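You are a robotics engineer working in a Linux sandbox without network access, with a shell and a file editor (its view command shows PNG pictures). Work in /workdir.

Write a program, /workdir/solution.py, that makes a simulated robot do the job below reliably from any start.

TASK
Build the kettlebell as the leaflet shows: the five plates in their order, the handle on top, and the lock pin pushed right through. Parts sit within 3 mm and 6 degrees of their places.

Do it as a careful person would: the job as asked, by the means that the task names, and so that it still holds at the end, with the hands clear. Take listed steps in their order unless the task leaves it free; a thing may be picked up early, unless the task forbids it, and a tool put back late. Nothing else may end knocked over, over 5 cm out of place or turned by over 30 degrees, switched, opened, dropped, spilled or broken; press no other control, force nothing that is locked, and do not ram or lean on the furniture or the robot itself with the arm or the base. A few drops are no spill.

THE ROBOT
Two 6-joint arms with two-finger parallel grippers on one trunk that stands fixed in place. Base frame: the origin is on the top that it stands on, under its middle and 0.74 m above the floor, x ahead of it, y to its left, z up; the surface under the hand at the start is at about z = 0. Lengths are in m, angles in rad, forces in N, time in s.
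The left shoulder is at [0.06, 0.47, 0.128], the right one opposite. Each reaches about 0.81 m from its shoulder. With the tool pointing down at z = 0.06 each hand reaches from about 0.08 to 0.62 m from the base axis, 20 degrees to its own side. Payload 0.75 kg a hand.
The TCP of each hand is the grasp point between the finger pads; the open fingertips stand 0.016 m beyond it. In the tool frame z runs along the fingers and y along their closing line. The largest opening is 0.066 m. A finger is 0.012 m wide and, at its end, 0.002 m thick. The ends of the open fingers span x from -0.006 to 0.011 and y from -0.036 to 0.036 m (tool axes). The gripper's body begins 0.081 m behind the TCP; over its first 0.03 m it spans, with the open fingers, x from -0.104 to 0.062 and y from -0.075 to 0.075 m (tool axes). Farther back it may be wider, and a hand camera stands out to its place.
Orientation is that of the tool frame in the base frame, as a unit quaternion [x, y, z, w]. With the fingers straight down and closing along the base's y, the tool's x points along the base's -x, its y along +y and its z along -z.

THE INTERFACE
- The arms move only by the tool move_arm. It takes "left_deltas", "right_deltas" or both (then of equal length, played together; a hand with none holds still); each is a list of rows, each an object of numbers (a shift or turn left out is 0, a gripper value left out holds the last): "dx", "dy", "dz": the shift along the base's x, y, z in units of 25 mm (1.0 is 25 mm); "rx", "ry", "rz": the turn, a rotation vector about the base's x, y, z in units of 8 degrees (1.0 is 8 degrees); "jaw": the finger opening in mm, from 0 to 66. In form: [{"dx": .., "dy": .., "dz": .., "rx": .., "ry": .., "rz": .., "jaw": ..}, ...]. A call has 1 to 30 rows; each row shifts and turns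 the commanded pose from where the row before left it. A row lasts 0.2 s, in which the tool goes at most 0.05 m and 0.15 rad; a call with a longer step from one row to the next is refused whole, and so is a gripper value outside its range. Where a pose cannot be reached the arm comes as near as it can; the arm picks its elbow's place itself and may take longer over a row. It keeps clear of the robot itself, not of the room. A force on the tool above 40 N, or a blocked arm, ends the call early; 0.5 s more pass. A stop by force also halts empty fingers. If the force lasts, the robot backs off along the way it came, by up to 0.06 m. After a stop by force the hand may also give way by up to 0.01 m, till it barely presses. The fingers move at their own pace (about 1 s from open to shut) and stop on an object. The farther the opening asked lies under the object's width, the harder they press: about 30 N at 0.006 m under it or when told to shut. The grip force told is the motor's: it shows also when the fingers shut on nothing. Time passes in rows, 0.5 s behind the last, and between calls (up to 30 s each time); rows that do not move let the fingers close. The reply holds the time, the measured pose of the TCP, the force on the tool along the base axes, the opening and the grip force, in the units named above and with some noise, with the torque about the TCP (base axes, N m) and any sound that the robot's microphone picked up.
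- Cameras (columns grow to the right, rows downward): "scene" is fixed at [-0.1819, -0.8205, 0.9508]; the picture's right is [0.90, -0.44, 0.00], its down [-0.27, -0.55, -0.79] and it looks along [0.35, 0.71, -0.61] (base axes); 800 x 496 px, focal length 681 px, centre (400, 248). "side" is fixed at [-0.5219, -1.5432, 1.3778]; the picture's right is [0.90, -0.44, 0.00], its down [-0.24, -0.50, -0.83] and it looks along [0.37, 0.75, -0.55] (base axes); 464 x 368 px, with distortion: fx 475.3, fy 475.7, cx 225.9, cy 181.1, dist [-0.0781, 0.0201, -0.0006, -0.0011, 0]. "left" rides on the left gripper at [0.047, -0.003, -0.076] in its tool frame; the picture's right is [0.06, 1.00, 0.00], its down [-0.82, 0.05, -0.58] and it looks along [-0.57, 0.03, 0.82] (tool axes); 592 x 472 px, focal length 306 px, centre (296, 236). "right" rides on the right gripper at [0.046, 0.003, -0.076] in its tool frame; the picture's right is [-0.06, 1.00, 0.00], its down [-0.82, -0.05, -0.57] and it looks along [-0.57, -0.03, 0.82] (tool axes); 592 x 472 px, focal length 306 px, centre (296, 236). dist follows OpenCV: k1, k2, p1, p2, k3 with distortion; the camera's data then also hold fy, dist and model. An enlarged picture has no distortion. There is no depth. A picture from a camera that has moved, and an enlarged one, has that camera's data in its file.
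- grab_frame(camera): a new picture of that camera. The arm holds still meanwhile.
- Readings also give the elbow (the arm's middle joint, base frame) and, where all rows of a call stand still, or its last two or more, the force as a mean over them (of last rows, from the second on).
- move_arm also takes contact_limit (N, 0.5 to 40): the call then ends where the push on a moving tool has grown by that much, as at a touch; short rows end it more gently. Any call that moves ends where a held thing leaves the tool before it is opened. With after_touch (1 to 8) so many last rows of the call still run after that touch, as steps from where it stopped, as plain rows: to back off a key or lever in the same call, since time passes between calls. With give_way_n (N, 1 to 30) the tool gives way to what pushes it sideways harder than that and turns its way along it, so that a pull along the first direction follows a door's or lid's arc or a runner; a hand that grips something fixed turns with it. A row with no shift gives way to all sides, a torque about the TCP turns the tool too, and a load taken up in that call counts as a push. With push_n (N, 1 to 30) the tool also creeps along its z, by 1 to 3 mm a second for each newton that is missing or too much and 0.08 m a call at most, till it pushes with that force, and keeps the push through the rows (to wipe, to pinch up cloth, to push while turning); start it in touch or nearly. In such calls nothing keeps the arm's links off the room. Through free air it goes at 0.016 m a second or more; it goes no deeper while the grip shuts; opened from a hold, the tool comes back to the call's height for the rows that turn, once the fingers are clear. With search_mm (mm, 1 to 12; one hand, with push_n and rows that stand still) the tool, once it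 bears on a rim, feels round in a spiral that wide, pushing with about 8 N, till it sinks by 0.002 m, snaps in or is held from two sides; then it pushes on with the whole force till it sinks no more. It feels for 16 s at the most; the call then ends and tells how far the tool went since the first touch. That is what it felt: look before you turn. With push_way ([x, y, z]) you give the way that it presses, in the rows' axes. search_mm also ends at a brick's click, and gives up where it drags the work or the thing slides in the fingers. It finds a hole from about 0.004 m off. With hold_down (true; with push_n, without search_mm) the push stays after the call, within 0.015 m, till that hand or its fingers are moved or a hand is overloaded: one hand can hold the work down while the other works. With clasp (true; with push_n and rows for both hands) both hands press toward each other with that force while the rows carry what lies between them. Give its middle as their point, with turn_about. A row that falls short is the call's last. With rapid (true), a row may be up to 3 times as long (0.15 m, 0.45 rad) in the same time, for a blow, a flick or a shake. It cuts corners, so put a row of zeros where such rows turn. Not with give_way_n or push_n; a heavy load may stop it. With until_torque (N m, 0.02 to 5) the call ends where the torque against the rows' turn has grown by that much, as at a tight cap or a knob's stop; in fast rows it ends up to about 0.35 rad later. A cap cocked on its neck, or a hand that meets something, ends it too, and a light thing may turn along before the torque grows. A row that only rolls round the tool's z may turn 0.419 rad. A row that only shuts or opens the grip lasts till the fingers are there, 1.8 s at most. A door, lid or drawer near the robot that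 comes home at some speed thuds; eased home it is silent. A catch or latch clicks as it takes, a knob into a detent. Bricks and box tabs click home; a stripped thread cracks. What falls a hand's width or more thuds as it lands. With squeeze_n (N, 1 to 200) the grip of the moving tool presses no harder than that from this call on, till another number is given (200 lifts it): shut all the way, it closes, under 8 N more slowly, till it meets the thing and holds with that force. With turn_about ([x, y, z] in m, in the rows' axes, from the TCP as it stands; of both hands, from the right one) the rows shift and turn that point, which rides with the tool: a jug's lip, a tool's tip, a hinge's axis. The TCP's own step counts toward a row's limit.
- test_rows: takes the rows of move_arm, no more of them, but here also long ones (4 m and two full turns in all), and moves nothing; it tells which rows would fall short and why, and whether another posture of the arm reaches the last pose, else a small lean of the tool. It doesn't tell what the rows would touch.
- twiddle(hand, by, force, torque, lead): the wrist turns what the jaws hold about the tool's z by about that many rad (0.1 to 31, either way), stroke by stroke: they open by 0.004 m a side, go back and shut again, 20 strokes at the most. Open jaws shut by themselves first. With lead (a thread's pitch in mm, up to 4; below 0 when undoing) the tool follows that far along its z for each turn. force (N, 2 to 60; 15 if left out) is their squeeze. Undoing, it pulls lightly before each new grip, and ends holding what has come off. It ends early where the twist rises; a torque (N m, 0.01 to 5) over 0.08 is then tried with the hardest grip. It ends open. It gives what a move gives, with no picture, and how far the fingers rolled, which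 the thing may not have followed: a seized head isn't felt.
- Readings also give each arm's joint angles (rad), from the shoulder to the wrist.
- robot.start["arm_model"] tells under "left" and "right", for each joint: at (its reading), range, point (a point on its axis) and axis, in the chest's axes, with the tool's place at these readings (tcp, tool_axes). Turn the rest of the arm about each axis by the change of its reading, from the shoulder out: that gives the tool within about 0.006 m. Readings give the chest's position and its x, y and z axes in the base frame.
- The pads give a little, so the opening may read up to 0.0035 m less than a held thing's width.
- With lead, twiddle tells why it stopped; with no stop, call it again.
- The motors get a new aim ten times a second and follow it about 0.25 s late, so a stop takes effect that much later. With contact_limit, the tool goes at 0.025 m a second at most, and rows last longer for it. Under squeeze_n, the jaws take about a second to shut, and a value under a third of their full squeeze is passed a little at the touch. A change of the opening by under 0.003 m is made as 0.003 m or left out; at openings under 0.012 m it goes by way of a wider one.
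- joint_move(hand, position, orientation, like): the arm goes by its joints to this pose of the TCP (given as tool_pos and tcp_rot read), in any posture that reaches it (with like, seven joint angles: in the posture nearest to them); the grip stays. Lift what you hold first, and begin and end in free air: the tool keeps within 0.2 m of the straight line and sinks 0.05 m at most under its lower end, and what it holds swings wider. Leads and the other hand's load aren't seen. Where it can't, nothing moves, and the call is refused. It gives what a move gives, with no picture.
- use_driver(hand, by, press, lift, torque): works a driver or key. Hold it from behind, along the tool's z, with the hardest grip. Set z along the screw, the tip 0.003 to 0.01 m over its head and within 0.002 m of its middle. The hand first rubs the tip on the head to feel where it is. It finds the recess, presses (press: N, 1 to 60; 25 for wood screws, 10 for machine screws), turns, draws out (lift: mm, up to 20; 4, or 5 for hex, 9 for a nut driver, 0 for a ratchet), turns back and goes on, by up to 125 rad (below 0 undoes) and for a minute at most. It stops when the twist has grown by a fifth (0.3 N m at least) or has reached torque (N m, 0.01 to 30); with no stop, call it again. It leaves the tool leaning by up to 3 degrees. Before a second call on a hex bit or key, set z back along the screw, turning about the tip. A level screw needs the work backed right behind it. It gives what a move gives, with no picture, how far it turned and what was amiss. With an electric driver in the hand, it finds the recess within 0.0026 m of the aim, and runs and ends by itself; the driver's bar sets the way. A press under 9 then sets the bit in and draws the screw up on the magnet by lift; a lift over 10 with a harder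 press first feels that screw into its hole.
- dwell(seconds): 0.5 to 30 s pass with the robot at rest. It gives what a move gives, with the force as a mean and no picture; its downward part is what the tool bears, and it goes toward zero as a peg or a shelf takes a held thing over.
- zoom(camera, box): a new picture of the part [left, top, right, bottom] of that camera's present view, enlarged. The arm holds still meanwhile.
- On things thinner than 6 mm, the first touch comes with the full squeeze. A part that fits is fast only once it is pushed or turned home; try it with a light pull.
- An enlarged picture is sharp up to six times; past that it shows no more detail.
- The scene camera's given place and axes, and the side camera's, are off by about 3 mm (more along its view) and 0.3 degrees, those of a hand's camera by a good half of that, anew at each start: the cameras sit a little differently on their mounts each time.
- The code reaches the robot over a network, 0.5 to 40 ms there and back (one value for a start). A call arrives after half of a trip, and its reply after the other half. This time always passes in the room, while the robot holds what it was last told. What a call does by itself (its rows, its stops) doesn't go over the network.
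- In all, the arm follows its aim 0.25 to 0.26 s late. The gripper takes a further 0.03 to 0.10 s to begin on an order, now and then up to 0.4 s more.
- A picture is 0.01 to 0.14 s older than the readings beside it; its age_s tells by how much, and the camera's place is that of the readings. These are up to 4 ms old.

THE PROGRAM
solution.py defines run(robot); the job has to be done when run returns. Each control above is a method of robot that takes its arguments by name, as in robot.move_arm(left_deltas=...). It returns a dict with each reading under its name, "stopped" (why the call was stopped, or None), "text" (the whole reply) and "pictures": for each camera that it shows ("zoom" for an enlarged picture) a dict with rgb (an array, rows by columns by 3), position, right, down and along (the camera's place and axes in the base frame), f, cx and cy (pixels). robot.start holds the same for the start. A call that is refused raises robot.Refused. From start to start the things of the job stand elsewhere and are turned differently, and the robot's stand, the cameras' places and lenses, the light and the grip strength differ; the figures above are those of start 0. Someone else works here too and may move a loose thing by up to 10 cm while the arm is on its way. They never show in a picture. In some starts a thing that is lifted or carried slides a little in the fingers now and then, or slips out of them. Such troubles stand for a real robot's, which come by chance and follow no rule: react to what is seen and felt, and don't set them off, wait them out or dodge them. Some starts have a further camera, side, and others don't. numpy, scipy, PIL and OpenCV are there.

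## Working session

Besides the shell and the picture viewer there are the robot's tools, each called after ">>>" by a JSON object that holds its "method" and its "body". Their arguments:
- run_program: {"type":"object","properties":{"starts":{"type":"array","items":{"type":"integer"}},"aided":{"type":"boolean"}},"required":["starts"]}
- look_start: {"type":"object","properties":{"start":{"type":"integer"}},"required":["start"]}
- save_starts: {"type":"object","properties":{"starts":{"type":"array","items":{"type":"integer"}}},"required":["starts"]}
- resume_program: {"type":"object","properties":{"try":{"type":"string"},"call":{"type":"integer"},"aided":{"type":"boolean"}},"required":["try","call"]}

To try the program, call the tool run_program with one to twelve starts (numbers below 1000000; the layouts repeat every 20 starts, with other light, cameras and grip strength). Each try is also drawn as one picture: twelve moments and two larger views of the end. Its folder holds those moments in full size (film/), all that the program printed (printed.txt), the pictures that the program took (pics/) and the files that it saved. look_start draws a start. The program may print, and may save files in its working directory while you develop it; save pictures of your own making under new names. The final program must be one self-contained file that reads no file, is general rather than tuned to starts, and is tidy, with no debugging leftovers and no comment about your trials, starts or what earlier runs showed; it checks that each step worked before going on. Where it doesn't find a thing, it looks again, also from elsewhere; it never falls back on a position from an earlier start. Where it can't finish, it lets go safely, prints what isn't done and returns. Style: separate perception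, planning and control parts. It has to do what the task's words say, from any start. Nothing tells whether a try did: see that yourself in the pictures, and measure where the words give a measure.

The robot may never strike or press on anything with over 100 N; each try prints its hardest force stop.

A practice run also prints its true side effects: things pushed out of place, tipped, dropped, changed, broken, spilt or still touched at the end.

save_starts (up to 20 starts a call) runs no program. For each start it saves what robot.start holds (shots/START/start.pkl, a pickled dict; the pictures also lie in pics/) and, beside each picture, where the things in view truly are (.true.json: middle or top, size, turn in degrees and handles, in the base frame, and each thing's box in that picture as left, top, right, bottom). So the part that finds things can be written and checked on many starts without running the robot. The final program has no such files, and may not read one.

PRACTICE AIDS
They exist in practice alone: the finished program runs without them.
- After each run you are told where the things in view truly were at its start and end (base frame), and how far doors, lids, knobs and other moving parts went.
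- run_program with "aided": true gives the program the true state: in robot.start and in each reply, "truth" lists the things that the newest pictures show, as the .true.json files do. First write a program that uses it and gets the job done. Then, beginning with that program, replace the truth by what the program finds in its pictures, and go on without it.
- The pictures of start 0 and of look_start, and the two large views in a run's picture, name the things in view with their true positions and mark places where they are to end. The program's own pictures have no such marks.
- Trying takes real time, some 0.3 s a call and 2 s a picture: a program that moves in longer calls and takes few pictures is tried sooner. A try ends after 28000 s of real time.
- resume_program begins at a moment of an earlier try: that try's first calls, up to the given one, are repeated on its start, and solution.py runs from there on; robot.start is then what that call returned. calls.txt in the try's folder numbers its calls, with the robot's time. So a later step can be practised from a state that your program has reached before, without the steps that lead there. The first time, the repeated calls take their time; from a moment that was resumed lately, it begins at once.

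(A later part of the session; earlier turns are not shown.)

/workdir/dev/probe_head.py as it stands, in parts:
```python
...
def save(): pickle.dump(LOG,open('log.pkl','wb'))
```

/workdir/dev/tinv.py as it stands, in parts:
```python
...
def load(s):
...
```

>>> {"method": "run_program", "body": {"starts": [400,401,402,403,404,405,406,407,408,409,410,411]}}

```text
start 400: the program ran to its end; ended at 869 s after 401 calls; force stops 0; side effects: none; picture: runs/032_start400/film.png
truly, at the start (base frame, m): teal weight plate middle [0.207, 0.142, 0.007], turned -44.0 degrees; yellow weight plate middle [0.327, -0.07, 0.007], turned -118.0 degrees; red weight plate middle [0.49, 0.383, 0.007], turned -165.0 degrees; yellow weight plate middle [0.229, 0.35, 0.007], turned 178.0 degrees; teal weight plate middle [0.165, 0.0, 0.007], turned 24.0 degrees; kettlebell handle middle [0.477, -0.054, 0.06], turned -100.0 degrees; lock pin middle [0.332, -0.2, 0.021], turned -90.0 degrees; kettlebell base middle [0.346, 0.13, 0.058], turned -90.0 degrees
truly, at the end (base frame, m): teal weight plate middle [0.346, 0.13, 0.029], turned -90.0 degrees; yellow weight plate middle [0.346, 0.13, 0.068], turned -90.0 degrees; red weight plate middle [0.346, 0.13, 0.055], turned 90.0 degrees; yellow weight plate middle [0.346, 0.13, 0.042], turned 90.0 degrees; teal weight plate middle [0.346, 0.13, 0.081], turned -90.0 degrees; kettlebell handle middle [0.346, 0.131, 0.147], turned -93.0 degrees; lock pin middle [0.335, 0.131, 0.101], turned -91.0 degrees; kettlebell base middle [0.346, 0.13, 0.058], turned -90.0 degrees
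The kettlebell is built.

start 401: the program ran to its end; ended at 840 s after 404 calls; force stops 0; side effects: none; picture: runs/032_start401/film.png
truly, at the start (base frame, m): teal weight plate middle [0.213, 0.098, 0.007], turned -65.0 degrees; yellow weight plate middle [0.348, -0.2, 0.007], turned 94.0 degrees; red weight plate middle [0.515, 0.216, 0.007], turned 89.0 degrees; yellow weight plate middle [0.374, 0.191, 0.007], turned -69.0 degrees; teal weight plate middle [0.198, -0.103, 0.007], turned 179.0 degrees; kettlebell handle middle [0.478, -0.337, 0.06], turned 92.0 degrees; lock pin middle [0.332, -0.35, 0.021], turned -90.0 degrees; kettlebell base middle [0.346, -0.02, 0.058], turned -90.0 degrees; leaflet middle [0.68, 0.057, 0.133], turned -94.0 degrees
truly, at the end (base frame, m): teal weight plate middle [0.346, -0.02, 0.081], turned -90.0 degrees; yellow weight plate middle [0.347, -0.02, 0.042], turned 90.0 degrees; red weight plate middle [0.346, -0.021, 0.055], turned 90.0 degrees; yellow weight plate middle [0.346, -0.021, 0.068], turned -90.0 degrees; teal weight plate middle [0.347, -0.02, 0.029], turned 90.0 degrees; kettlebell handle middle [0.346, -0.02, 0.147], turned 89.0 degrees; lock pin middle [0.335, -0.02, 0.101], turned -90.0 degrees
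The kettlebell is built.

start 402: the program ran to its end; ended at 972 s after 458 calls; force stops 0; side effects: none; picture: runs/032_start402/film.png
truly, at the start (base frame, m): teal weight plate middle [0.047, 0.135, 0.007], turned 100.0 degrees; yellow weight plate middle [0.304, -0.211, 0.007], turned -75.0 degrees; red weight plate middle [0.399, 0.073, 0.007], turned 100.0 degrees; yellow weight plate middle [0.303, 0.221, 0.007], turned -86.0 degrees; teal weight plate middle [0.177, -0.099, 0.007], turned 57.0 degrees; kettlebell handle middle [0.459, -0.111, 0.06], turned 59.0 degrees; lock pin middle [0.282, -0.35, 0.021], turned -90.0 degrees; kettlebell base middle [0.296, -0.02, 0.058], turned -90.0 degrees; leaflet middle [0.645, 0.04, 0.133], turned -90.0 degrees
truly, at the end (base frame, m): teal weight plate middle [0.296, -0.02, 0.081], turned 90.0 degrees; yellow weight plate middle [0.297, -0.019, 0.042], turned 90.0 degrees; red weight plate middle [0.296, -0.02, 0.055], turned 90.0 degrees; yellow weight plate middle [0.296, -0.02, 0.068], turned -90.0 degrees; teal weight plate middle [0.297, -0.02, 0.029], turned 90.0 degrees; kettlebell handle middle [0.296, -0.021, 0.147], turned 89.0 degrees; lock pin middle [0.285, -0.02, 0.101], turned -91.0 degrees
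Setback: the handle part slipped out of the right hand.
The kettlebell is built.

start 403: the program ran to its end; ended at 835 s after 386 calls; force stops 0; side effects: none; picture: runs/032_start403/film.png
truly, at the start (base frame, m): teal weight plate middle [0.183, 0.021, 0.007], turned 170.0 degrees; yellow weight plate middle [0.34, -0.155, 0.007], turned -84.0 degrees; red weight plate middle [0.492, 0.275, 0.007], turned -152.0 degrees; yellow weight plate middle [0.343, 0.248, 0.007], turned -89.0 degrees; teal weight plate middle [0.226, -0.14, 0.007], turned -83.0 degrees; kettlebell handle middle [0.523, -0.21, 0.06], turned 150.0 degrees; lock pin middle [0.332, -0.3, 0.021], turned -90.0 degrees; kettlebell base middle [0.346, 0.03, 0.058], turned -90.0 degrees; leaflet middle [0.68, 0.107, 0.133], turned -90.0 degrees
truly, at the end (base frame, m): teal weight plate middle [0.346, 0.029, 0.029], turned 90.0 degrees; yellow weight plate middle [0.346, 0.03, 0.068], turned -90.0 degrees; red weight plate middle [0.346, 0.029, 0.055], turned 90.0 degrees; yellow weight plate middle [0.346, 0.03, 0.042], turned 90.0 degrees; teal weight plate middle [0.346, 0.03, 0.081], turned -90.0 degrees; kettlebell handle middle [0.346, 0.031, 0.147], turned -91.0 degrees; lock pin middle [0.335, 0.03, 0.101], turned -90.0 degrees
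The kettlebell is built.

start 404: the program ran to its end; ended at 910 s after 450 calls; force stops 0; side effects: none; picture: runs/032_start404/film.png
truly, at the start (base frame, m): teal weight plate middle [0.203, 0.376, 0.007], turned 179.0 degrees; yellow weight plate middle [0.457, 0.007, 0.007], turned -29.0 degrees; red weight plate middle [0.463, 0.363, 0.007], turned -111.0 degrees; yellow weight plate middle [0.325, 0.346, 0.007], turned -101.0 degrees; teal weight plate middle [0.211, -0.062, 0.007], turned -112.0 degrees; kettlebell handle middle [0.438, -0.121, 0.06], turned 178.0 degrees; lock pin middle [0.332, -0.2, 0.021], turned -90.0 degrees; kettlebell base middle [0.346, 0.13, 0.058], turned -90.0 degrees; leaflet middle [0.668, 0.193, 0.133], turned -89.0 degrees
truly, at the end (base frame, m): teal weight plate middle [0.347, 0.129, 0.029], turned 90.0 degrees; yellow weight plate middle [0.347, 0.13, 0.068], turned -90.0 degrees; red weight plate middle [0.346, 0.13, 0.055], turned 90.0 degrees; yellow weight plate middle [0.347, 0.13, 0.042], turned -90.0 degrees; teal weight plate middle [0.347, 0.129, 0.081], turned -90.0 degrees; kettlebell handle middle [0.346, 0.131, 0.147], turned -91.0 degrees; lock pin middle [0.335, 0.13, 0.101], turned -91.0 degrees; kettlebell base middle [0.346, 0.13, 0.058], turned -90.0 degrees
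The kettlebell is built.

start 405: the program ran to its end; ended at 812 s after 381 calls; force stops 0; side effects: none; picture: runs/032_start405/film.png
truly, at the start (base frame, m): teal weight plate middle [0.226, 0.264, 0.007], turned 117.0 degrees; yellow weight plate middle [0.264, -0.17, 0.007], turned 21.0 degrees; red weight plate middle [0.389, 0.098, 0.007], turned 82.0 degrees; yellow weight plate middle [0.376, 0.272, 0.007], turned -78.0 degrees; teal weight plate middle [0.116, 0.055, 0.007], turned -116.0 degrees; kettlebell handle middle [0.502, -0.188, 0.06], turned -13.0 degrees; lock pin middle [0.282, -0.25, 0.021], turned -90.0 degrees; kettlebell base middle [0.296, 0.08, 0.058], turned -90.0 degrees; leaflet middle [0.6, 0.199, 0.133], turned -90.0 degrees
truly, at the end (base frame, m): teal weight plate middle [0.297, 0.079, 0.081], turned 90.0 degrees; yellow weight plate middle [0.297, 0.08, 0.068], turned -90.0 degrees; red weight plate middle [0.296, 0.079, 0.055], turned 90.0 degrees; yellow weight plate middle [0.297, 0.079, 0.042], turned -90.0 degrees; teal weight plate middle [0.296, 0.079, 0.029], turned -90.0 degrees; kettlebell handle middle [0.297, 0.08, 0.147], turned 90.0 degrees; lock pin middle [0.285, 0.08, 0.101], turned -90.0 degrees; leaflet middle [0.6, 0.199, 0.133], turned -90.0 degrees; kettlebell base middle [0.296, 0.08, 0.058], turned -90.0 degrees
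The kettlebell is built.

start 406: the program ran to its end; ended at 836 s after 413 calls; force stops 0; side effects: none; picture: runs/032_start406/film.png
truly, at the start (base frame, m): teal weight plate middle [0.145, 0.083, 0.007], turned -13.0 degrees; yellow weight plate middle [0.3, -0.118, 0.007], turned -125.0 degrees; red weight plate middle [0.466, 0.195, 0.007], turned 87.0 degrees; yellow weight plate middle [0.329, 0.255, 0.007], turned 49.0 degrees; teal weight plate middle [0.117, -0.118, 0.007], turned 51.0 degrees; kettlebell handle middle [0.424, -0.128, 0.06], turned 94.0 degrees; lock pin middle [0.282, -0.3, 0.021], turned -90.0 degrees; kettlebell base middle [0.296, 0.03, 0.058], turned -90.0 degrees; leaflet middle [0.643, 0.119, 0.133], turned -87.0 degrees
truly, at the end (base frame, m): teal weight plate middle [0.296, 0.029, 0.029], turned 90.0 degrees; yellow weight plate middle [0.296, 0.03, 0.068], turned -90.0 degrees; red weight plate middle [0.297, 0.03, 0.055], turned 90.0 degrees; yellow weight plate middle [0.296, 0.03, 0.042], turned -90.0 degrees; teal weight plate middle [0.296, 0.03, 0.081], turned -90.0 degrees; kettlebell handle middle [0.297, 0.03, 0.147], turned 90.0 degrees; lock pin middle [0.285, 0.03, 0.101], turned -90.0 degrees
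The kettlebell is built.

start 407: the program ran to its end; ended at 944 s after 421 calls; force stops 0; side effects: none; picture: runs/032_start407/film.png
truly, at the start (base frame, m): teal weight plate middle [0.057, 0.202, 0.007], turned 96.0 degrees; yellow weight plate middle [0.21, -0.118, 0.007], turned 104.0 degrees; red weight plate middle [0.283, 0.36, 0.007], turned 159.0 degrees; yellow weight plate middle [0.257, 0.21, 0.007], turned -14.0 degrees; teal weight plate middle [0.021, -0.165, 0.007], turned 87.0 degrees; kettlebell handle middle [0.38, -0.166, 0.06], turned -101.0 degrees; lock pin middle [0.182, -0.25, 0.021], turned -90.0 degrees; leaflet middle [0.51, 0.22, 0.133], turned -80.0 degrees; kettlebell base middle [0.196, 0.08, 0.058], turned -90.0 degrees
truly, at the end (base frame, m): teal weight plate middle [0.196, 0.08, 0.029], turned 90.0 degrees; yellow weight plate middle [0.196, 0.08, 0.068], turned 90.0 degrees; red weight plate middle [0.197, 0.079, 0.055], turned 90.0 degrees; yellow weight plate middle [0.196, 0.079, 0.042], turned -90.0 degrees; teal weight plate middle [0.196, 0.08, 0.081], turned 90.0 degrees; kettlebell handle middle [0.197, 0.081, 0.147], turned -90.0 degrees; lock pin middle [0.185, 0.08, 0.101], turned -90.0 degrees; leaflet middle [0.51, 0.22, 0.133], turned -80.0 degrees
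Setback: the teal part slipped out of the right hand.
The kettlebell is built.

start 408: the program ran to its end; ended at 830 s after 369 calls; force stops 0; side effects: none; picture: runs/032_start408/film.png
truly, at the start (base frame, m): teal weight plate middle [0.133, 0.197, 0.007], turned 25.0 degrees; yellow weight plate middle [0.26, -0.093, 0.007], turned -112.0 degrees; red weight plate middle [0.358, 0.207, 0.007], turned 165.0 degrees; yellow weight plate middle [0.28, 0.341, 0.007], turned 109.0 degrees; teal weight plate middle [0.13, -0.116, 0.007], turned 74.0 degrees; kettlebell handle middle [0.415, -0.127, 0.06], turned 171.0 degrees; lock pin middle [0.232, -0.25, 0.021], turned -90.0 degrees; kettlebell base middle [0.246, 0.08, 0.058], turned -90.0 degrees; leaflet middle [0.562, 0.187, 0.133], turned -89.0 degrees
truly, at the end (base frame, m): teal weight plate middle [0.246, 0.079, 0.029], turned -90.0 degrees; yellow weight plate middle [0.246, 0.08, 0.068], turned -90.0 degrees; red weight plate middle [0.246, 0.08, 0.055], turned 90.0 degrees; yellow weight plate middle [0.247, 0.079, 0.042], turned 90.0 degrees; teal weight plate middle [0.247, 0.079, 0.081], turned 90.0 degrees; kettlebell handle middle [0.247, 0.081, 0.147], turned -90.0 degrees; lock pin middle [0.235, 0.08, 0.101], turned -89.0 degrees; leaflet middle [0.562, 0.187, 0.133], turned -89.0 degrees; kettlebell base middle [0.246, 0.08, 0.058], turned -90.0 degrees
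The kettlebell is built.

start 409: the program ran to its end; ended at 1028 s after 435 calls; force stops 0; side effects: none; picture: runs/032_start409/film.png
truly, at the start (base frame, m): teal weight plate middle [0.095, 0.227, 0.007], turned 102.0 degrees; yellow weight plate middle [0.325, -0.065, 0.007], turned -96.0 degrees; red weight plate middle [0.468, 0.298, 0.007], turned -9.0 degrees; yellow weight plate middle [0.307, 0.368, 0.007], turned -98.0 degrees; teal weight plate middle [0.141, -0.041, 0.007], turned 146.0 degrees; kettlebell handle middle [0.487, -0.126, 0.06], turned 87.0 degrees; lock pin middle [0.332, -0.2, 0.021], turned -90.0 degrees; kettlebell base middle [0.346, 0.13, 0.058], turned -90.0 degrees; leaflet middle [0.663, 0.261, 0.133], turned -88.0 degrees
truly, at the end (base frame, m): teal weight plate middle [0.346, 0.13, 0.081], turned 90.0 degrees; yellow weight plate middle [0.346, 0.13, 0.068], turned -90.0 degrees; red weight plate middle [0.346, 0.13, 0.055], turned -90.0 degrees; yellow weight plate middle [0.347, 0.129, 0.042], turned -90.0 degrees; teal weight plate middle [0.347, 0.129, 0.029], turned 90.0 degrees; kettlebell handle middle [0.346, 0.13, 0.147], turned 88.0 degrees; lock pin middle [0.335, 0.131, 0.101], turned -92.0 degrees; kettlebell base middle [0.346, 0.13, 0.058], turned -90.0 degrees
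Setback: the red part slipped out of the left hand.
Setback: the yellow part slipped out of the left hand.
Setback: the pin part doesn't sit right.
The kettlebell is built.

start 410: the program ran to its end; ended at 861 s after 413 calls; force stops 0; side effects: none; picture: runs/032_start410/film.png
truly, at the start (base frame, m): teal weight plate middle [0.095, 0.102, 0.007], turned -115.0 degrees; yellow weight plate middle [0.337, -0.094, 0.007], turned -157.0 degrees; red weight plate middle [0.427, 0.219, 0.007], turned -86.0 degrees; yellow weight plate middle [0.335, 0.181, 0.007], turned -98.0 degrees; teal weight plate middle [0.158, -0.215, 0.007], turned -23.0 degrees; kettlebell handle middle [0.493, -0.242, 0.06], turned 24.0 degrees; lock pin middle [0.282, -0.3, 0.021], turned -90.0 degrees; kettlebell base middle [0.296, 0.03, 0.058], turned -90.0 degrees; leaflet middle [0.618, 0.162, 0.133], turned -89.0 degrees
truly, at the end (base frame, m): teal weight plate middle [0.296, 0.03, 0.029], turned -90.0 degrees; yellow weight plate middle [0.297, 0.03, 0.068], turned 90.0 degrees; red weight plate middle [0.296, 0.029, 0.055], turned 90.0 degrees; yellow weight plate middle [0.296, 0.03, 0.042], turned -90.0 degrees; teal weight plate middle [0.296, 0.03, 0.081], turned -91.0 degrees; kettlebell handle middle [0.296, 0.03, 0.147], turned 90.0 degrees; lock pin middle [0.285, 0.03, 0.101], turned -90.0 degrees
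The kettlebell is built.

start 411: the program ran to its end; ended at 1202 s after 525 calls; force stops 0; side effects: none; picture: runs/032_start411/film.png
truly, at the start (base frame, m): teal weight plate middle [0.133, 0.2, 0.007], turned -82.0 degrees; yellow weight plate middle [0.337, -0.064, 0.007], turned -104.0 degrees; red weight plate middle [0.481, 0.24, 0.007], turned 85.0 degrees; yellow weight plate middle [0.362, 0.28, 0.007], turned -113.0 degrees; teal weight plate middle [0.137, -0.01, 0.007], turned 150.0 degrees; kettlebell handle middle [0.537, -0.129, 0.06], turned 135.0 degrees; lock pin middle [0.332, -0.2, 0.021], turned -90.0 degrees; kettlebell base middle [0.346, 0.13, 0.058], turned -90.0 degrees; leaflet middle [0.662, 0.293, 0.133], turned -89.0 degrees
truly, at the end (base frame, m): teal weight plate middle [0.346, 0.13, 0.029], turned -90.0 degrees; yellow weight plate middle [0.346, 0.13, 0.068], turned -90.0 degrees; red weight plate middle [0.346, 0.13, 0.055], turned -90.0 degrees; yellow weight plate middle [0.346, 0.13, 0.042], turned -90.0 degrees; teal weight plate middle [0.346, 0.13, 0.081], turned -90.0 degrees; kettlebell handle middle [0.346, 0.131, 0.147], turned -92.0 degrees; lock pin middle [0.335, 0.131, 0.101], turned -92.0 degrees; kettlebell base middle [0.346, 0.13, 0.058], turned -90.0 degrees; leaflet middle [0.662, 0.293, 0.133], turned -89.0 degrees
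Setback: the teal part slipped out of the left hand.
Setback: the yellow part slipped out of the left hand.
The kettlebell is built.
```

```bash
cd /workdir; ls shots; ls shots/0 shots/0/pics; python3 -c "
import json,glob
f=sorted(glob.glob('shots/0/pics/*scene*true.json'))[0]
print(open(f).read()[:1500])"
```

```text
0
1
10
11
12
13
14
15
16
17
18
19
2
3
4
5
6
7
8
9
shots/0:
pics
start.pkl

shots/0/pics:
000_left.json
000_left.png
000_left.true.json
000_right.json
000_right.png
000_right.true.json
000_scene.json
000_scene.png
000_scene.true.json
000_side.json
000_side.png
000_side.true.json
{"time_s": 0.0, "things": [{"name": "teal weight plate", "centre": [0.207, 0.142, 0.007], "size": [0.112, 0.056, 0.013], "yaw": -44.0, "tilt": 0, "foot_top_z": [0.0, 0.013], "box": [337, 290, 393, 320]}, {"name": "yellow weight plate", "centre": [0.327, -0.07, 0.007], "size": [0.128, 0.056, 0.013], "yaw": -118.0, "tilt": 0, "foot_top_z": [0.0, 0.013]}, {"name": "red weight plate", "centre": [0.49, 0.383, 0.007], "size": [0.138, 0.056, 0.013], "yaw": -165.0, "tilt": 0, "foot_top_z": [0.0, 0.013], "box": [406, 195, 457, 226]}, {"name": "yellow weight plate", "centre": [0.229, 0.35, 0.007], "size": [0.128, 0.056, 0.013], "yaw": 178.0, "tilt": 0, "foot_top_z": [0.0, 0.013], "box": [309, 232, 366, 260]}, {"name": "teal weight plate", "centre": [0.165, 0.0, 0.007], "size": [0.112, 0.056, 0.013], "yaw": 24.0, "tilt": 0, "foot_top_z": [0.0, 0.013], "box": [347, 335, 402, 381]}, {"name": "kettlebell handle", "centre": [0.477, -0.054, 0.06], "size": [0.165, 0.056, 0.121], "yaw": -100.0, "tilt": 0, "foot_top_z": [0.0, 0.121], "box": [513, 264, 557, 345]}, {"name": "lock pin", "centre": [0.332, -0.2, 0.021], "size": [0.022, 0.022, 0.094], "yaw": -90.0, "tilt": 103, "foot_top_z": [-0.001, 0.042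], "box": [486, 382, 533, 414]}, {"name": "kettlebell base", "centre": [0.346, 0.13, 0.058], "size": [0.104, 0.076, 0.116], "yaw": -90.0, "tilt": 0, "foot_top_z": [0.0, 0.116], "box": [405, 244, 449, 308]}, {"name": "leaflet", "centre": [0.694, 0.149, 0.133], "size": [0.42, 0.193, 0.265], "yaw": -89
```

```bash
cd /workdir && python3 - <<'E'
import json,glob,numpy as np
from PIL import Image
tiles=[]
for s in range(20):
    best=None
    for cam in ('scene',):
        t=json.load(open(f'shots/{s}/pics/000_{cam}.true.json'))
        for th in t['things']:
            if th['name']=='leaflet' and 'box' in th: best=(cam,th['box'])
    im=Image.open(f'shots/{s}/pics/000_scene.png').convert('RGB')
    b=best[1] if best else (430,100,680,300)
    tiles.append(im.crop((b[0]-4,b[1]-4,b[2]+4,b[3]+4)).resize((360,340),Image.LANCZOS))
W=Image.new('RGB',(360*5,340*4))
for i,t in enumerate(tiles): W.paste(t,(360*(i%5),340*(i//5)))
W.save('/tmp/leaf.png')
E
```

```text
(no output)
```

View /tmp/leaf.png

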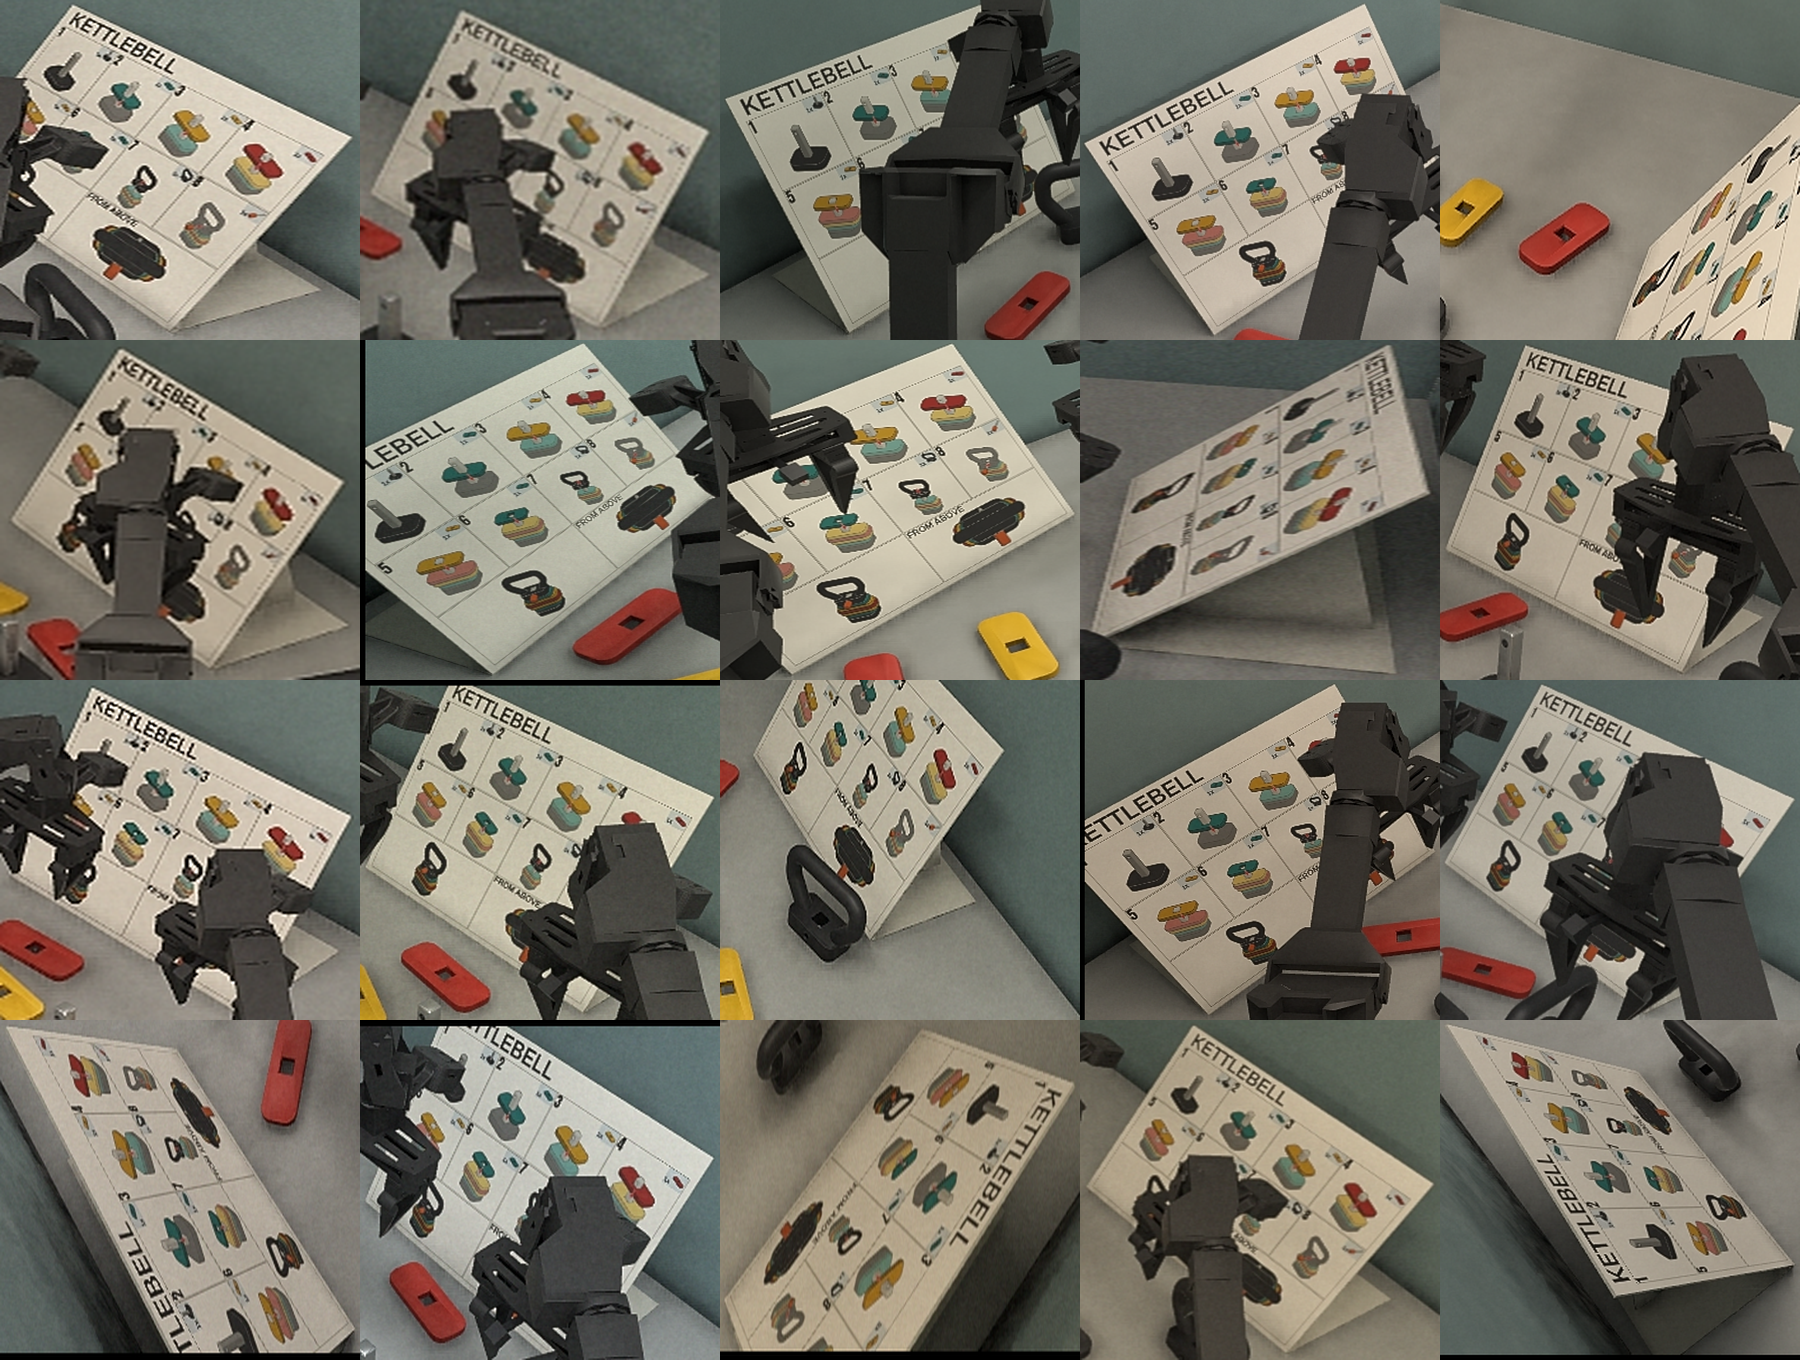

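View /workdir/runs/032_start409/film.png

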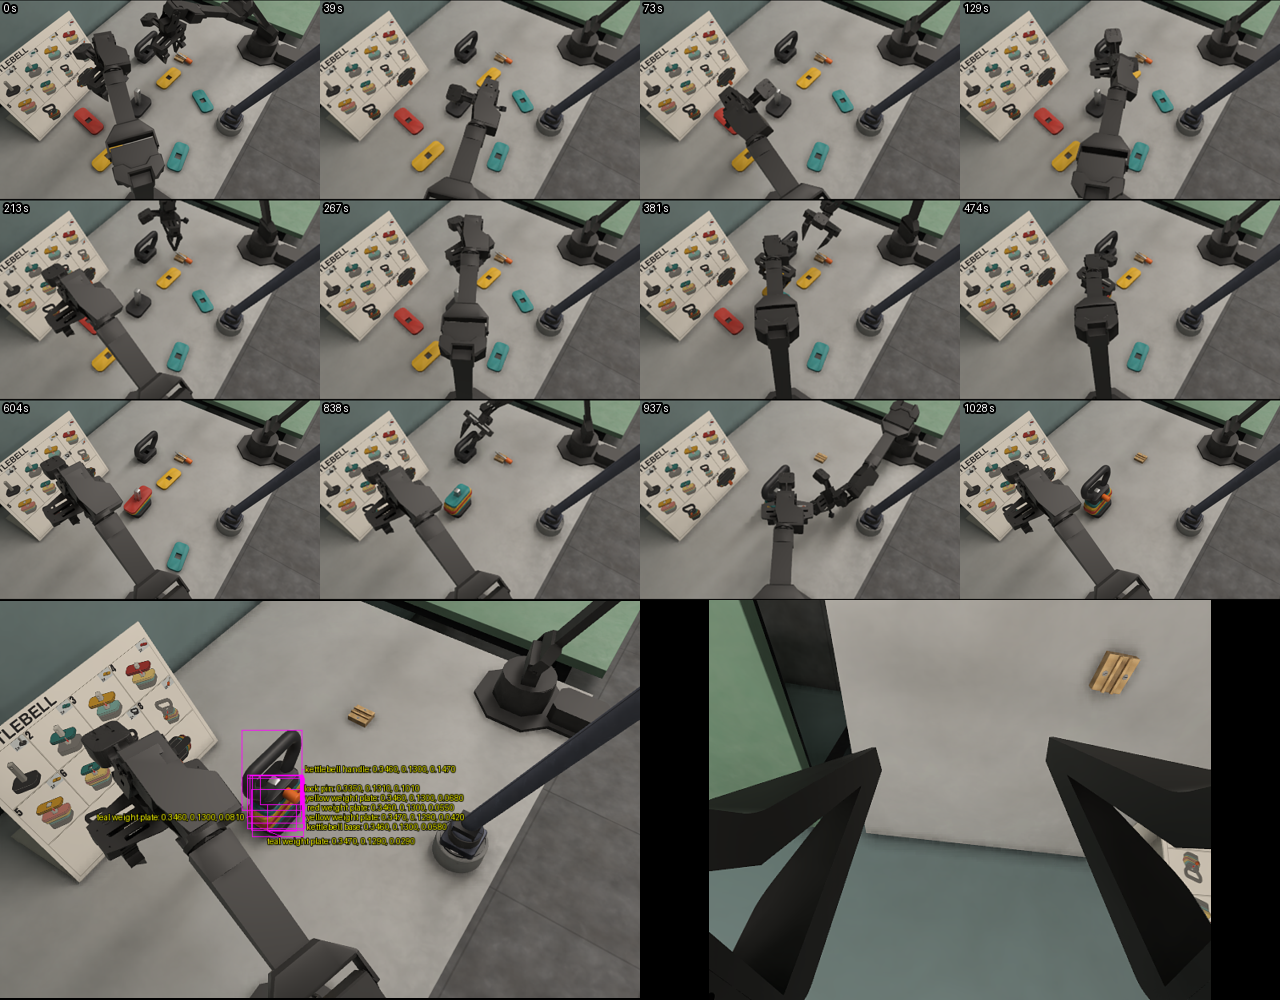

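>>> {"method": "run_program", "body": {"starts": [412,413,414,415,416,417,418,419,432,434,437,439]}}

```text
start 412: the program ran to its end; ended at 1053 s after 442 calls; force stops 0; side effects: none; picture: runs/033_start412/film.png
truly, at the start (base frame, m): teal weight plate middle [0.259, 0.311, 0.007], turned 72.0 degrees; yellow weight plate middle [0.363, -0.017, 0.007], turned -102.0 degrees; red weight plate middle [0.488, 0.354, 0.007], turned 31.0 degrees; yellow weight plate middle [0.361, 0.418, 0.007], turned -96.0 degrees; teal weight plate middle [0.167, 0.054, 0.007], turned -13.0 degrees; kettlebell handle middle [0.533, 0.022, 0.06], turned 105.0 degrees; lock pin middle [0.332, -0.2, 0.021], turned -90.0 degrees; kettlebell base middle [0.346, 0.13, 0.058], turned -90.0 degrees
truly, at the end (base frame, m): teal weight plate middle [0.347, 0.13, 0.081], turned 90.0 degrees; yellow weight plate middle [0.346, 0.13, 0.068], turned 90.0 degrees; red weight plate middle [0.346, 0.13, 0.055], turned -90.0 degrees; yellow weight plate middle [0.346, 0.13, 0.042], turned -90.0 degrees; teal weight plate middle [0.347, 0.13, 0.029], turned 90.0 degrees; kettlebell handle middle [0.346, 0.13, 0.147], turned 88.0 degrees; lock pin middle [0.335, 0.131, 0.101], turned -92.0 degrees; kettlebell base middle [0.346, 0.13, 0.058], turned -90.0 degrees
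Setback: the teal part isn't where it was.
Setback: the pin part doesn't sit right.
The kettlebell is built.

start 413: the program ran to its end; ended at 882 s after 400 calls; force stops 0; side effects: none; picture: runs/033_start413/film.png
truly, at the start (base frame, m): teal weight plate middle [0.052, 0.126, 0.007], turned -49.0 degrees; yellow weight plate middle [0.135, -0.045, 0.007], turned -156.0 degrees; red weight plate middle [0.399, 0.064, 0.007], turned -132.0 degrees; yellow weight plate middle [0.277, 0.254, 0.007], turned -128.0 degrees; teal weight plate middle [0.071, -0.184, 0.007], turned 86.0 degrees; kettlebell handle middle [0.37, -0.094, 0.06], turned 0.0 degrees; lock pin middle [0.232, -0.25, 0.021], turned -90.0 degrees; kettlebell base middle [0.246, 0.08, 0.058], turned -90.0 degrees; leaflet middle [0.595, 0.111, 0.133], turned -92.0 degrees
truly, at the end (base frame, m): teal weight plate middle [0.246, 0.08, 0.029], turned -90.0 degrees; yellow weight plate middle [0.246, 0.079, 0.068], turned -90.0 degrees; red weight plate middle [0.246, 0.079, 0.055], turned 90.0 degrees; yellow weight plate middle [0.246, 0.08, 0.042], turned -90.0 degrees; teal weight plate middle [0.246, 0.08, 0.081], turned 90.0 degrees; kettlebell handle middle [0.247, 0.079, 0.147], turned 90.0 degrees; lock pin middle [0.235, 0.08, 0.101], turned -90.0 degrees; kettlebell base middle [0.246, 0.08, 0.058], turned -90.0 degrees
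The kettlebell is built.

start 414: the program ran to its end; ended at 971 s after 446 calls; force stops 0; side effects: none; picture: runs/033_start414/film.png
truly, at the start (base frame, m): teal weight plate middle [0.215, 0.184, 0.007], turned 123.0 degrees; yellow weight plate middle [0.48, -0.115, 0.007], turned 165.0 degrees; red weight plate middle [0.467, 0.164, 0.007], turned 122.0 degrees; yellow weight plate middle [0.266, 0.406, 0.007], turned -20.0 degrees; teal weight plate middle [0.307, -0.099, 0.007], turned 1.0 degrees; kettlebell handle middle [0.424, 0.007, 0.06], turned -173.0 degrees; lock pin middle [0.332, -0.2, 0.021], turned -90.0 degrees; kettlebell base middle [0.346, 0.13, 0.058], turned -90.0 degrees; leaflet middle [0.689, 0.2, 0.133], turned -91.0 degrees
truly, at the end (base frame, m): teal weight plate middle [0.346, 0.13, 0.029], turned 90.0 degrees; yellow weight plate middle [0.346, 0.13, 0.068], turned 90.0 degrees; red weight plate middle [0.346, 0.129, 0.055], turned 90.0 degrees; yellow weight plate middle [0.347, 0.129, 0.042], turned -90.0 degrees; teal weight plate middle [0.346, 0.13, 0.081], turned -90.0 degrees; kettlebell handle middle [0.346, 0.13, 0.147], turned -91.0 degrees; lock pin middle [0.335, 0.13, 0.101], turned -91.0 degrees; kettlebell base middle [0.346, 0.13, 0.058], turned -90.0 degrees
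The kettlebell is built.

start 415: the program ran to its end; ended at 1205 s after 509 calls; force stops 0; side effects: none; picture: runs/033_start415/film.png
truly, at the start (base frame, m): teal weight plate middle [0.198, 0.129, 0.007], turned -106.0 degrees; yellow weight plate middle [0.347, -0.211, 0.007], turned -64.0 degrees; red weight plate middle [0.486, 0.043, 0.007], turned -145.0 degrees; yellow weight plate middle [0.333, 0.144, 0.007], turned -111.0 degrees; teal weight plate middle [0.22, -0.256, 0.007], turned -68.0 degrees; kettlebell handle middle [0.481, -0.182, 0.06], turned -105.0 degrees; lock pin middle [0.332, -0.35, 0.021], turned -90.0 degrees; kettlebell base middle [0.346, -0.02, 0.058], turned -90.0 degrees; leaflet middle [0.696, 0.104, 0.133], turned -91.0 degrees
truly, at the end (base frame, m): teal weight plate middle [0.346, -0.021, 0.081], turned 90.0 degrees; yellow weight plate middle [0.346, -0.02, 0.042], turned 90.0 degrees; red weight plate middle [0.346, -0.02, 0.055], turned 90.0 degrees; yellow weight plate middle [0.347, -0.02, 0.068], turned 90.0 degrees; teal weight plate middle [0.347, -0.02, 0.029], turned -90.0 degrees; kettlebell handle middle [0.346, -0.019, 0.147], turned -90.0 degrees; lock pin middle [0.335, -0.02, 0.101], turned -90.0 degrees
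Setback: the red part slipped out of the left hand.
Setback: the red part slipped out of the left hand.
Setback: the yellow part slipped out of the left hand.
The kettlebell is built.

start 416: the program ran to its end; ended at 815 s after 377 calls; force stops 0; side effects: none; picture: runs/033_start416/film.png
truly, at the start (base frame, m): teal weight plate middle [0.141, 0.122, 0.007], turned 43.0 degrees; yellow weight plate middle [0.282, -0.053, 0.007], turned -93.0 degrees; red weight plate middle [0.476, 0.145, 0.007], turned -101.0 degrees; yellow weight plate middle [0.311, 0.332, 0.007], turned 113.0 degrees; teal weight plate middle [0.156, -0.034, 0.007], turned 125.0 degrees; kettlebell handle middle [0.434, -0.064, 0.06], turned 158.0 degrees; lock pin middle [0.282, -0.25, 0.021], turned -90.0 degrees; kettlebell base middle [0.296, 0.08, 0.058], turned -90.0 degrees; leaflet middle [0.634, 0.14, 0.133], turned -90.0 degrees
truly, at the end (base frame, m): teal weight plate middle [0.296, 0.079, 0.029], turned -90.0 degrees; yellow weight plate middle [0.296, 0.08, 0.068], turned -90.0 degrees; red weight plate middle [0.296, 0.079, 0.055], turned -90.0 degrees; yellow weight plate middle [0.297, 0.079, 0.042], turned 90.0 degrees; teal weight plate middle [0.297, 0.079, 0.081], turned 90.0 degrees; kettlebell handle middle [0.297, 0.079, 0.147], turned 90.0 degrees; lock pin middle [0.285, 0.08, 0.101], turned -90.0 degrees; kettlebell base middle [0.296, 0.08, 0.058], turned -90.0 degrees
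The kettlebell is built.

start 417: the program ran to its end; ended at 923 s after 428 calls; force stops 0; side effects: none; picture: runs/033_start417/film.png
truly, at the start (base frame, m): teal weight plate middle [0.075, 0.178, 0.007], turned 75.0 degrees; yellow weight plate middle [0.25, -0.156, 0.007], turned -103.0 degrees; red weight plate middle [0.42, 0.198, 0.007], turned -142.0 degrees; yellow weight plate middle [0.264, 0.272, 0.007], turned 81.0 degrees; teal weight plate middle [0.133, -0.122, 0.007], turned -99.0 degrees; kettlebell handle middle [0.411, -0.015, 0.06], turned 91.0 degrees; lock pin middle [0.282, -0.3, 0.021], turned -90.0 degrees; kettlebell base middle [0.296, 0.03, 0.058], turned -90.0 degrees; leaflet middle [0.621, -0.015, 0.133], turned -88.0 degrees
truly, at the end (base frame, m): teal weight plate middle [0.296, 0.029, 0.029], turned 90.0 degrees; yellow weight plate middle [0.296, 0.03, 0.068], turned 90.0 degrees; red weight plate middle [0.297, 0.029, 0.055], turned -90.0 degrees; yellow weight plate middle [0.297, 0.029, 0.042], turned 90.0 degrees; teal weight plate middle [0.296, 0.03, 0.081], turned -90.0 degrees; kettlebell handle middle [0.296, 0.03, 0.147], turned 89.0 degrees; lock pin middle [0.285, 0.031, 0.101], turned -92.0 degrees
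Setback: the yellow part slipped out of the right hand.
The kettlebell is built.

start 418: the program ran to its end; ended at 887 s after 393 calls; force stops 0; side effects: none; picture: runs/033_start418/film.png
truly, at the start (base frame, m): teal weight plate middle [0.013, 0.196, 0.007], turned 23.0 degrees; yellow weight plate middle [0.298, -0.105, 0.007], turned -96.0 degrees; red weight plate middle [0.438, 0.314, 0.007], turned -139.0 degrees; yellow weight plate middle [0.272, 0.247, 0.007], turned 136.0 degrees; teal weight plate middle [0.173, -0.134, 0.007], turned 49.0 degrees; kettlebell handle middle [0.441, -0.048, 0.06], turned 81.0 degrees; lock pin middle [0.282, -0.25, 0.021], turned -90.0 degrees; kettlebell base middle [0.296, 0.08, 0.058], turned -90.0 degrees; leaflet middle [0.631, 0.108, 0.133], turned -89.0 degrees
truly, at the end (base frame, m): teal weight plate middle [0.296, 0.079, 0.029], turned -90.0 degrees; yellow weight plate middle [0.296, 0.08, 0.068], turned -90.0 degrees; red weight plate middle [0.297, 0.079, 0.055], turned 90.0 degrees; yellow weight plate middle [0.296, 0.08, 0.042], turned 90.0 degrees; teal weight plate middle [0.297, 0.08, 0.081], turned -90.0 degrees; kettlebell handle middle [0.297, 0.079, 0.147], turned 90.0 degrees; lock pin middle [0.285, 0.08, 0.101], turned -89.0 degrees; kettlebell base middle [0.296, 0.08, 0.058], turned -90.0 degrees
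The kettlebell is built.

start 419: the program ran to its end; ended at 947 s after 418 calls; force stops 0; side effects: none; picture: runs/033_start419/film.png
truly, at the start (base frame, m): teal weight plate middle [0.139, 0.268, 0.007], turned -87.0 degrees; yellow weight plate middle [0.291, -0.154, 0.007], turned -100.0 degrees; red weight plate middle [0.483, 0.286, 0.007], turned 56.0 degrees; yellow weight plate middle [0.324, 0.237, 0.007], turned 40.0 degrees; teal weight plate middle [0.114, -0.079, 0.007], turned -80.0 degrees; kettlebell handle middle [0.501, -0.077, 0.06], turned 91.0 degrees; lock pin middle [0.332, -0.3, 0.021], turned -90.0 degrees; kettlebell base middle [0.346, 0.03, 0.058], turned -90.0 degrees; leaflet middle [0.688, 0.036, 0.133], turned -94.0 degrees
truly, at the end (base frame, m): teal weight plate middle [0.347, 0.03, 0.029], turned -90.0 degrees; yellow weight plate middle [0.346, 0.03, 0.068], turned -91.0 degrees; red weight plate middle [0.346, 0.029, 0.055], turned 90.0 degrees; yellow weight plate middle [0.346, 0.03, 0.042], turned 90.0 degrees; teal weight plate middle [0.347, 0.03, 0.081], turned -90.0 degrees; kettlebell handle middle [0.346, 0.03, 0.147], turned 87.0 degrees; lock pin middle [0.335, 0.03, 0.101], turned -92.0 degrees
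Setback: the teal part slipped out of the left hand.
The kettlebell is built.

start 432: the program ran to its end; ended at 1230 s after 493 calls; force stops 0; side effects: none; picture: runs/033_start432/film.png
truly, at the start (base frame, m): teal weight plate middle [0.26, 0.311, 0.007], turned 72.0 degrees; yellow weight plate middle [0.363, -0.017, 0.007], turned -102.0 degrees; red weight plate middle [0.488, 0.354, 0.007], turned 31.0 degrees; yellow weight plate middle [0.361, 0.418, 0.007], turned -96.0 degrees; teal weight plate middle [0.167, 0.054, 0.007], turned -13.0 degrees; kettlebell handle middle [0.533, 0.021, 0.06], turned 105.0 degrees; lock pin middle [0.332, -0.2, 0.021], turned -90.0 degrees; kettlebell base middle [0.346, 0.13, 0.058], turned -90.0 degrees; leaflet middle [0.695, 0.19, 0.133], turned -90.0 degrees
truly, at the end (base frame, m): teal weight plate middle [0.347, 0.13, 0.081], turned 90.0 degrees; yellow weight plate middle [0.346, 0.13, 0.068], turned -90.0 degrees; red weight plate middle [0.346, 0.13, 0.055], turned -90.0 degrees; yellow weight plate middle [0.346, 0.13, 0.042], turned -90.0 degrees; teal weight plate middle [0.346, 0.13, 0.029], turned 90.0 degrees; kettlebell handle middle [0.346, 0.13, 0.147], turned 89.0 degrees; lock pin middle [0.335, 0.131, 0.101], turned -91.0 degrees; kettlebell base middle [0.346, 0.13, 0.058], turned -90.0 degrees
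Setback: the yellow part isn't where it was.
Setback: the yellow part slipped out of the left hand.
Setback: the handle part slipped out of the left hand.
The kettlebell is built.

start 434: the program ran to its end; ended at 998 s after 457 calls; force stops 0; side effects: none; picture: runs/033_start434/film.png
truly, at the start (base frame, m): teal weight plate middle [0.215, 0.184, 0.007], turned 123.0 degrees; yellow weight plate middle [0.48, -0.115, 0.007], turned 165.0 degrees; red weight plate middle [0.467, 0.164, 0.007], turned 122.0 degrees; yellow weight plate middle [0.266, 0.406, 0.007], turned -20.0 degrees; teal weight plate middle [0.307, -0.099, 0.007], turned 1.0 degrees; kettlebell handle middle [0.424, 0.007, 0.06], turned -173.0 degrees; lock pin middle [0.332, -0.2, 0.021], turned -90.0 degrees; kettlebell base middle [0.346, 0.13, 0.058], turned -90.0 degrees; leaflet middle [0.689, 0.2, 0.133], turned -91.0 degrees
truly, at the end (base frame, m): teal weight plate middle [0.347, 0.13, 0.029], turned 90.0 degrees; yellow weight plate middle [0.347, 0.13, 0.068], turned 90.0 degrees; red weight plate middle [0.347, 0.13, 0.055], turned 90.0 degrees; yellow weight plate middle [0.346, 0.13, 0.042], turned -90.0 degrees; teal weight plate middle [0.347, 0.129, 0.081], turned -90.0 degrees; kettlebell handle middle [0.346, 0.131, 0.147], turned -91.0 degrees; lock pin middle [0.335, 0.13, 0.101], turned -90.0 degrees; kettlebell base middle [0.346, 0.13, 0.058], turned -90.0 degrees
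The kettlebell is built.

start 437: the program ran to its end; ended at 877 s after 390 calls; force stops 0; side effects: none; picture: runs/033_start437/film.png
truly, at the start (base frame, m): teal weight plate middle [0.075, 0.178, 0.007], turned 75.0 degrees; yellow weight plate middle [0.25, -0.156, 0.007], turned -103.0 degrees; red weight plate middle [0.42, 0.198, 0.007], turned -142.0 degrees; yellow weight plate middle [0.264, 0.272, 0.007], turned 81.0 degrees; teal weight plate middle [0.133, -0.122, 0.007], turned -99.0 degrees; kettlebell handle middle [0.411, -0.015, 0.06], turned 91.0 degrees; lock pin middle [0.282, -0.3, 0.021], turned -90.0 degrees; kettlebell base middle [0.296, 0.03, 0.058], turned -90.0 degrees; leaflet middle [0.621, -0.015, 0.133], turned -88.0 degrees
truly, at the end (base frame, m): teal weight plate middle [0.296, 0.029, 0.029], turned 90.0 degrees; yellow weight plate middle [0.296, 0.03, 0.068], turned -90.0 degrees; red weight plate middle [0.296, 0.029, 0.055], turned 90.0 degrees; yellow weight plate middle [0.296, 0.029, 0.042], turned 90.0 degrees; teal weight plate middle [0.296, 0.03, 0.081], turned -90.0 degrees; kettlebell handle middle [0.296, 0.03, 0.147], turned 90.0 degrees; lock pin middle [0.285, 0.03, 0.101], turned -90.0 degrees
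Setback: the red part slipped out of the left hand.
The kettlebell is built.

start 439: the program ran to its end; ended at 1027 s after 412 calls; force stops 0; side effects: none; picture: runs/033_start439/film.png
truly, at the start (base frame, m): teal weight plate middle [0.139, 0.268, 0.007], turned -87.0 degrees; yellow weight plate middle [0.291, -0.154, 0.007], turned -100.0 degrees; red weight plate middle [0.483, 0.286, 0.007], turned 56.0 degrees; yellow weight plate middle [0.324, 0.237, 0.007], turned 40.0 degrees; teal weight plate middle [0.114, -0.079, 0.007], turned -80.0 degrees; kettlebell handle middle [0.501, -0.077, 0.06], turned 91.0 degrees; lock pin middle [0.332, -0.3, 0.021], turned -90.0 degrees; kettlebell base middle [0.346, 0.03, 0.058], turned -90.0 degrees; leaflet middle [0.688, 0.036, 0.133], turned -94.0 degrees
truly, at the end (base frame, m): teal weight plate middle [0.347, 0.029, 0.029], turned -90.0 degrees; yellow weight plate middle [0.346, 0.03, 0.068], turned -90.0 degrees; red weight plate middle [0.346, 0.03, 0.055], turned 90.0 degrees; yellow weight plate middle [0.346, 0.03, 0.042], turned 90.0 degrees; teal weight plate middle [0.346, 0.029, 0.081], turned -90.0 degrees; kettlebell handle middle [0.347, 0.03, 0.147], turned 90.0 degrees; lock pin middle [0.335, 0.03, 0.101], turned -90.0 degrees
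Setback: the teal part isn't where it was.
The kettlebell is built.
```

```bash
cd /workdir && ls runs/033_start415 runs/033_start415/film; head -c 1500 runs/033_start415/calls.txt; echo; grep -c . runs/033_start415/calls.txt; grep -n -i "left the\|slip\|stopp" runs/033_start415/calls.txt | cut -c1-250 | head -20
```

```text
runs/033_start415:
calls.txt
film
film.png
pics
printed.txt
solution.py

runs/033_start415/film:
00_0s.png
01_37s.png
02_89s.png
03_154s.png
04_213s.png
05_302s.png
06_376s.png
07_539s.png
08_652s.png
09_905s.png
10_1058s.png
11_1205s.png
1 6.6 s move_arm
2 14.7 s move_arm
3 20.2 s move_arm
4 20.2 s grab_frame
5 32.1 s move_arm
6 37.4 s move_arm
7 37.4 s grab_frame
8 47.9 s move_arm
9 50.8 s move_arm
10 50.8 s grab_frame
11 61.1 s move_arm
12 66.0 s move_arm
13 66.1 s grab_frame
14 76.5 s move_arm
15 79.6 s move_arm
16 79.7 s grab_frame
17 89.4 s move_arm
18 93.5 s move_arm
19 93.5 s grab_frame
20 103.7 s move_arm
21 110.2 s move_arm
22 112.3 s move_arm
23 112.3 s grab_frame
24 122.3 s move_arm
25 128.9 s move_arm
26 130.6 s move_arm
27 130.6 s grab_frame
28 140.3 s move_arm
29 145.6 s move_arm
30 145.6 s grab_frame
31 154.2 s move_arm
32 160.6 s move_arm
33 170.3 s move_arm
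34 173.6 s move_arm
35 173.6 s grab_frame
36 183.4 s move_arm
37 188.9 s move_arm
38 188.9 s grab_frame
39 199.3 s move_arm
40 203.6 s move_arm
41 203.6 s grab_frame
42 213.2 s move_arm
43 215.7 s move_arm
44 215.8 s grab_frame
45 225.7 s move_arm
46 231.8 s move_arm
47 231.8 s grab_frame
48 242.7 s move_arm
49 249.0 s move_arm
50 249.0 s grab_frame
51 258.8 s move_arm
52 262.3 s move_arm
53 262.3 s grab_frame
54 270.1 s move_arm
55 270.1 s grab_frame
56 286.4 s move_arm
57 286.4 s grab_frame
58 296.2 s move_arm
59 296.2 s grab_frame
60 297.7 s move_arm
61 299.0 s move_arm
62 299.0 s grab_frame
63 300.3 s move_arm
64 301.4 s move_arm
65 302.3 s move_arm
66 302.3 s grab_frame
67 303.9 s move_arm
68 305.4 s move_arm
69 305.4 s grab_frame
70 315.2 s move_arm
71 318.3 s move_arm
72 328.0 s move_arm
73 328.0 s grab_frame
74 328.4 s zoom
75 329.
509
```

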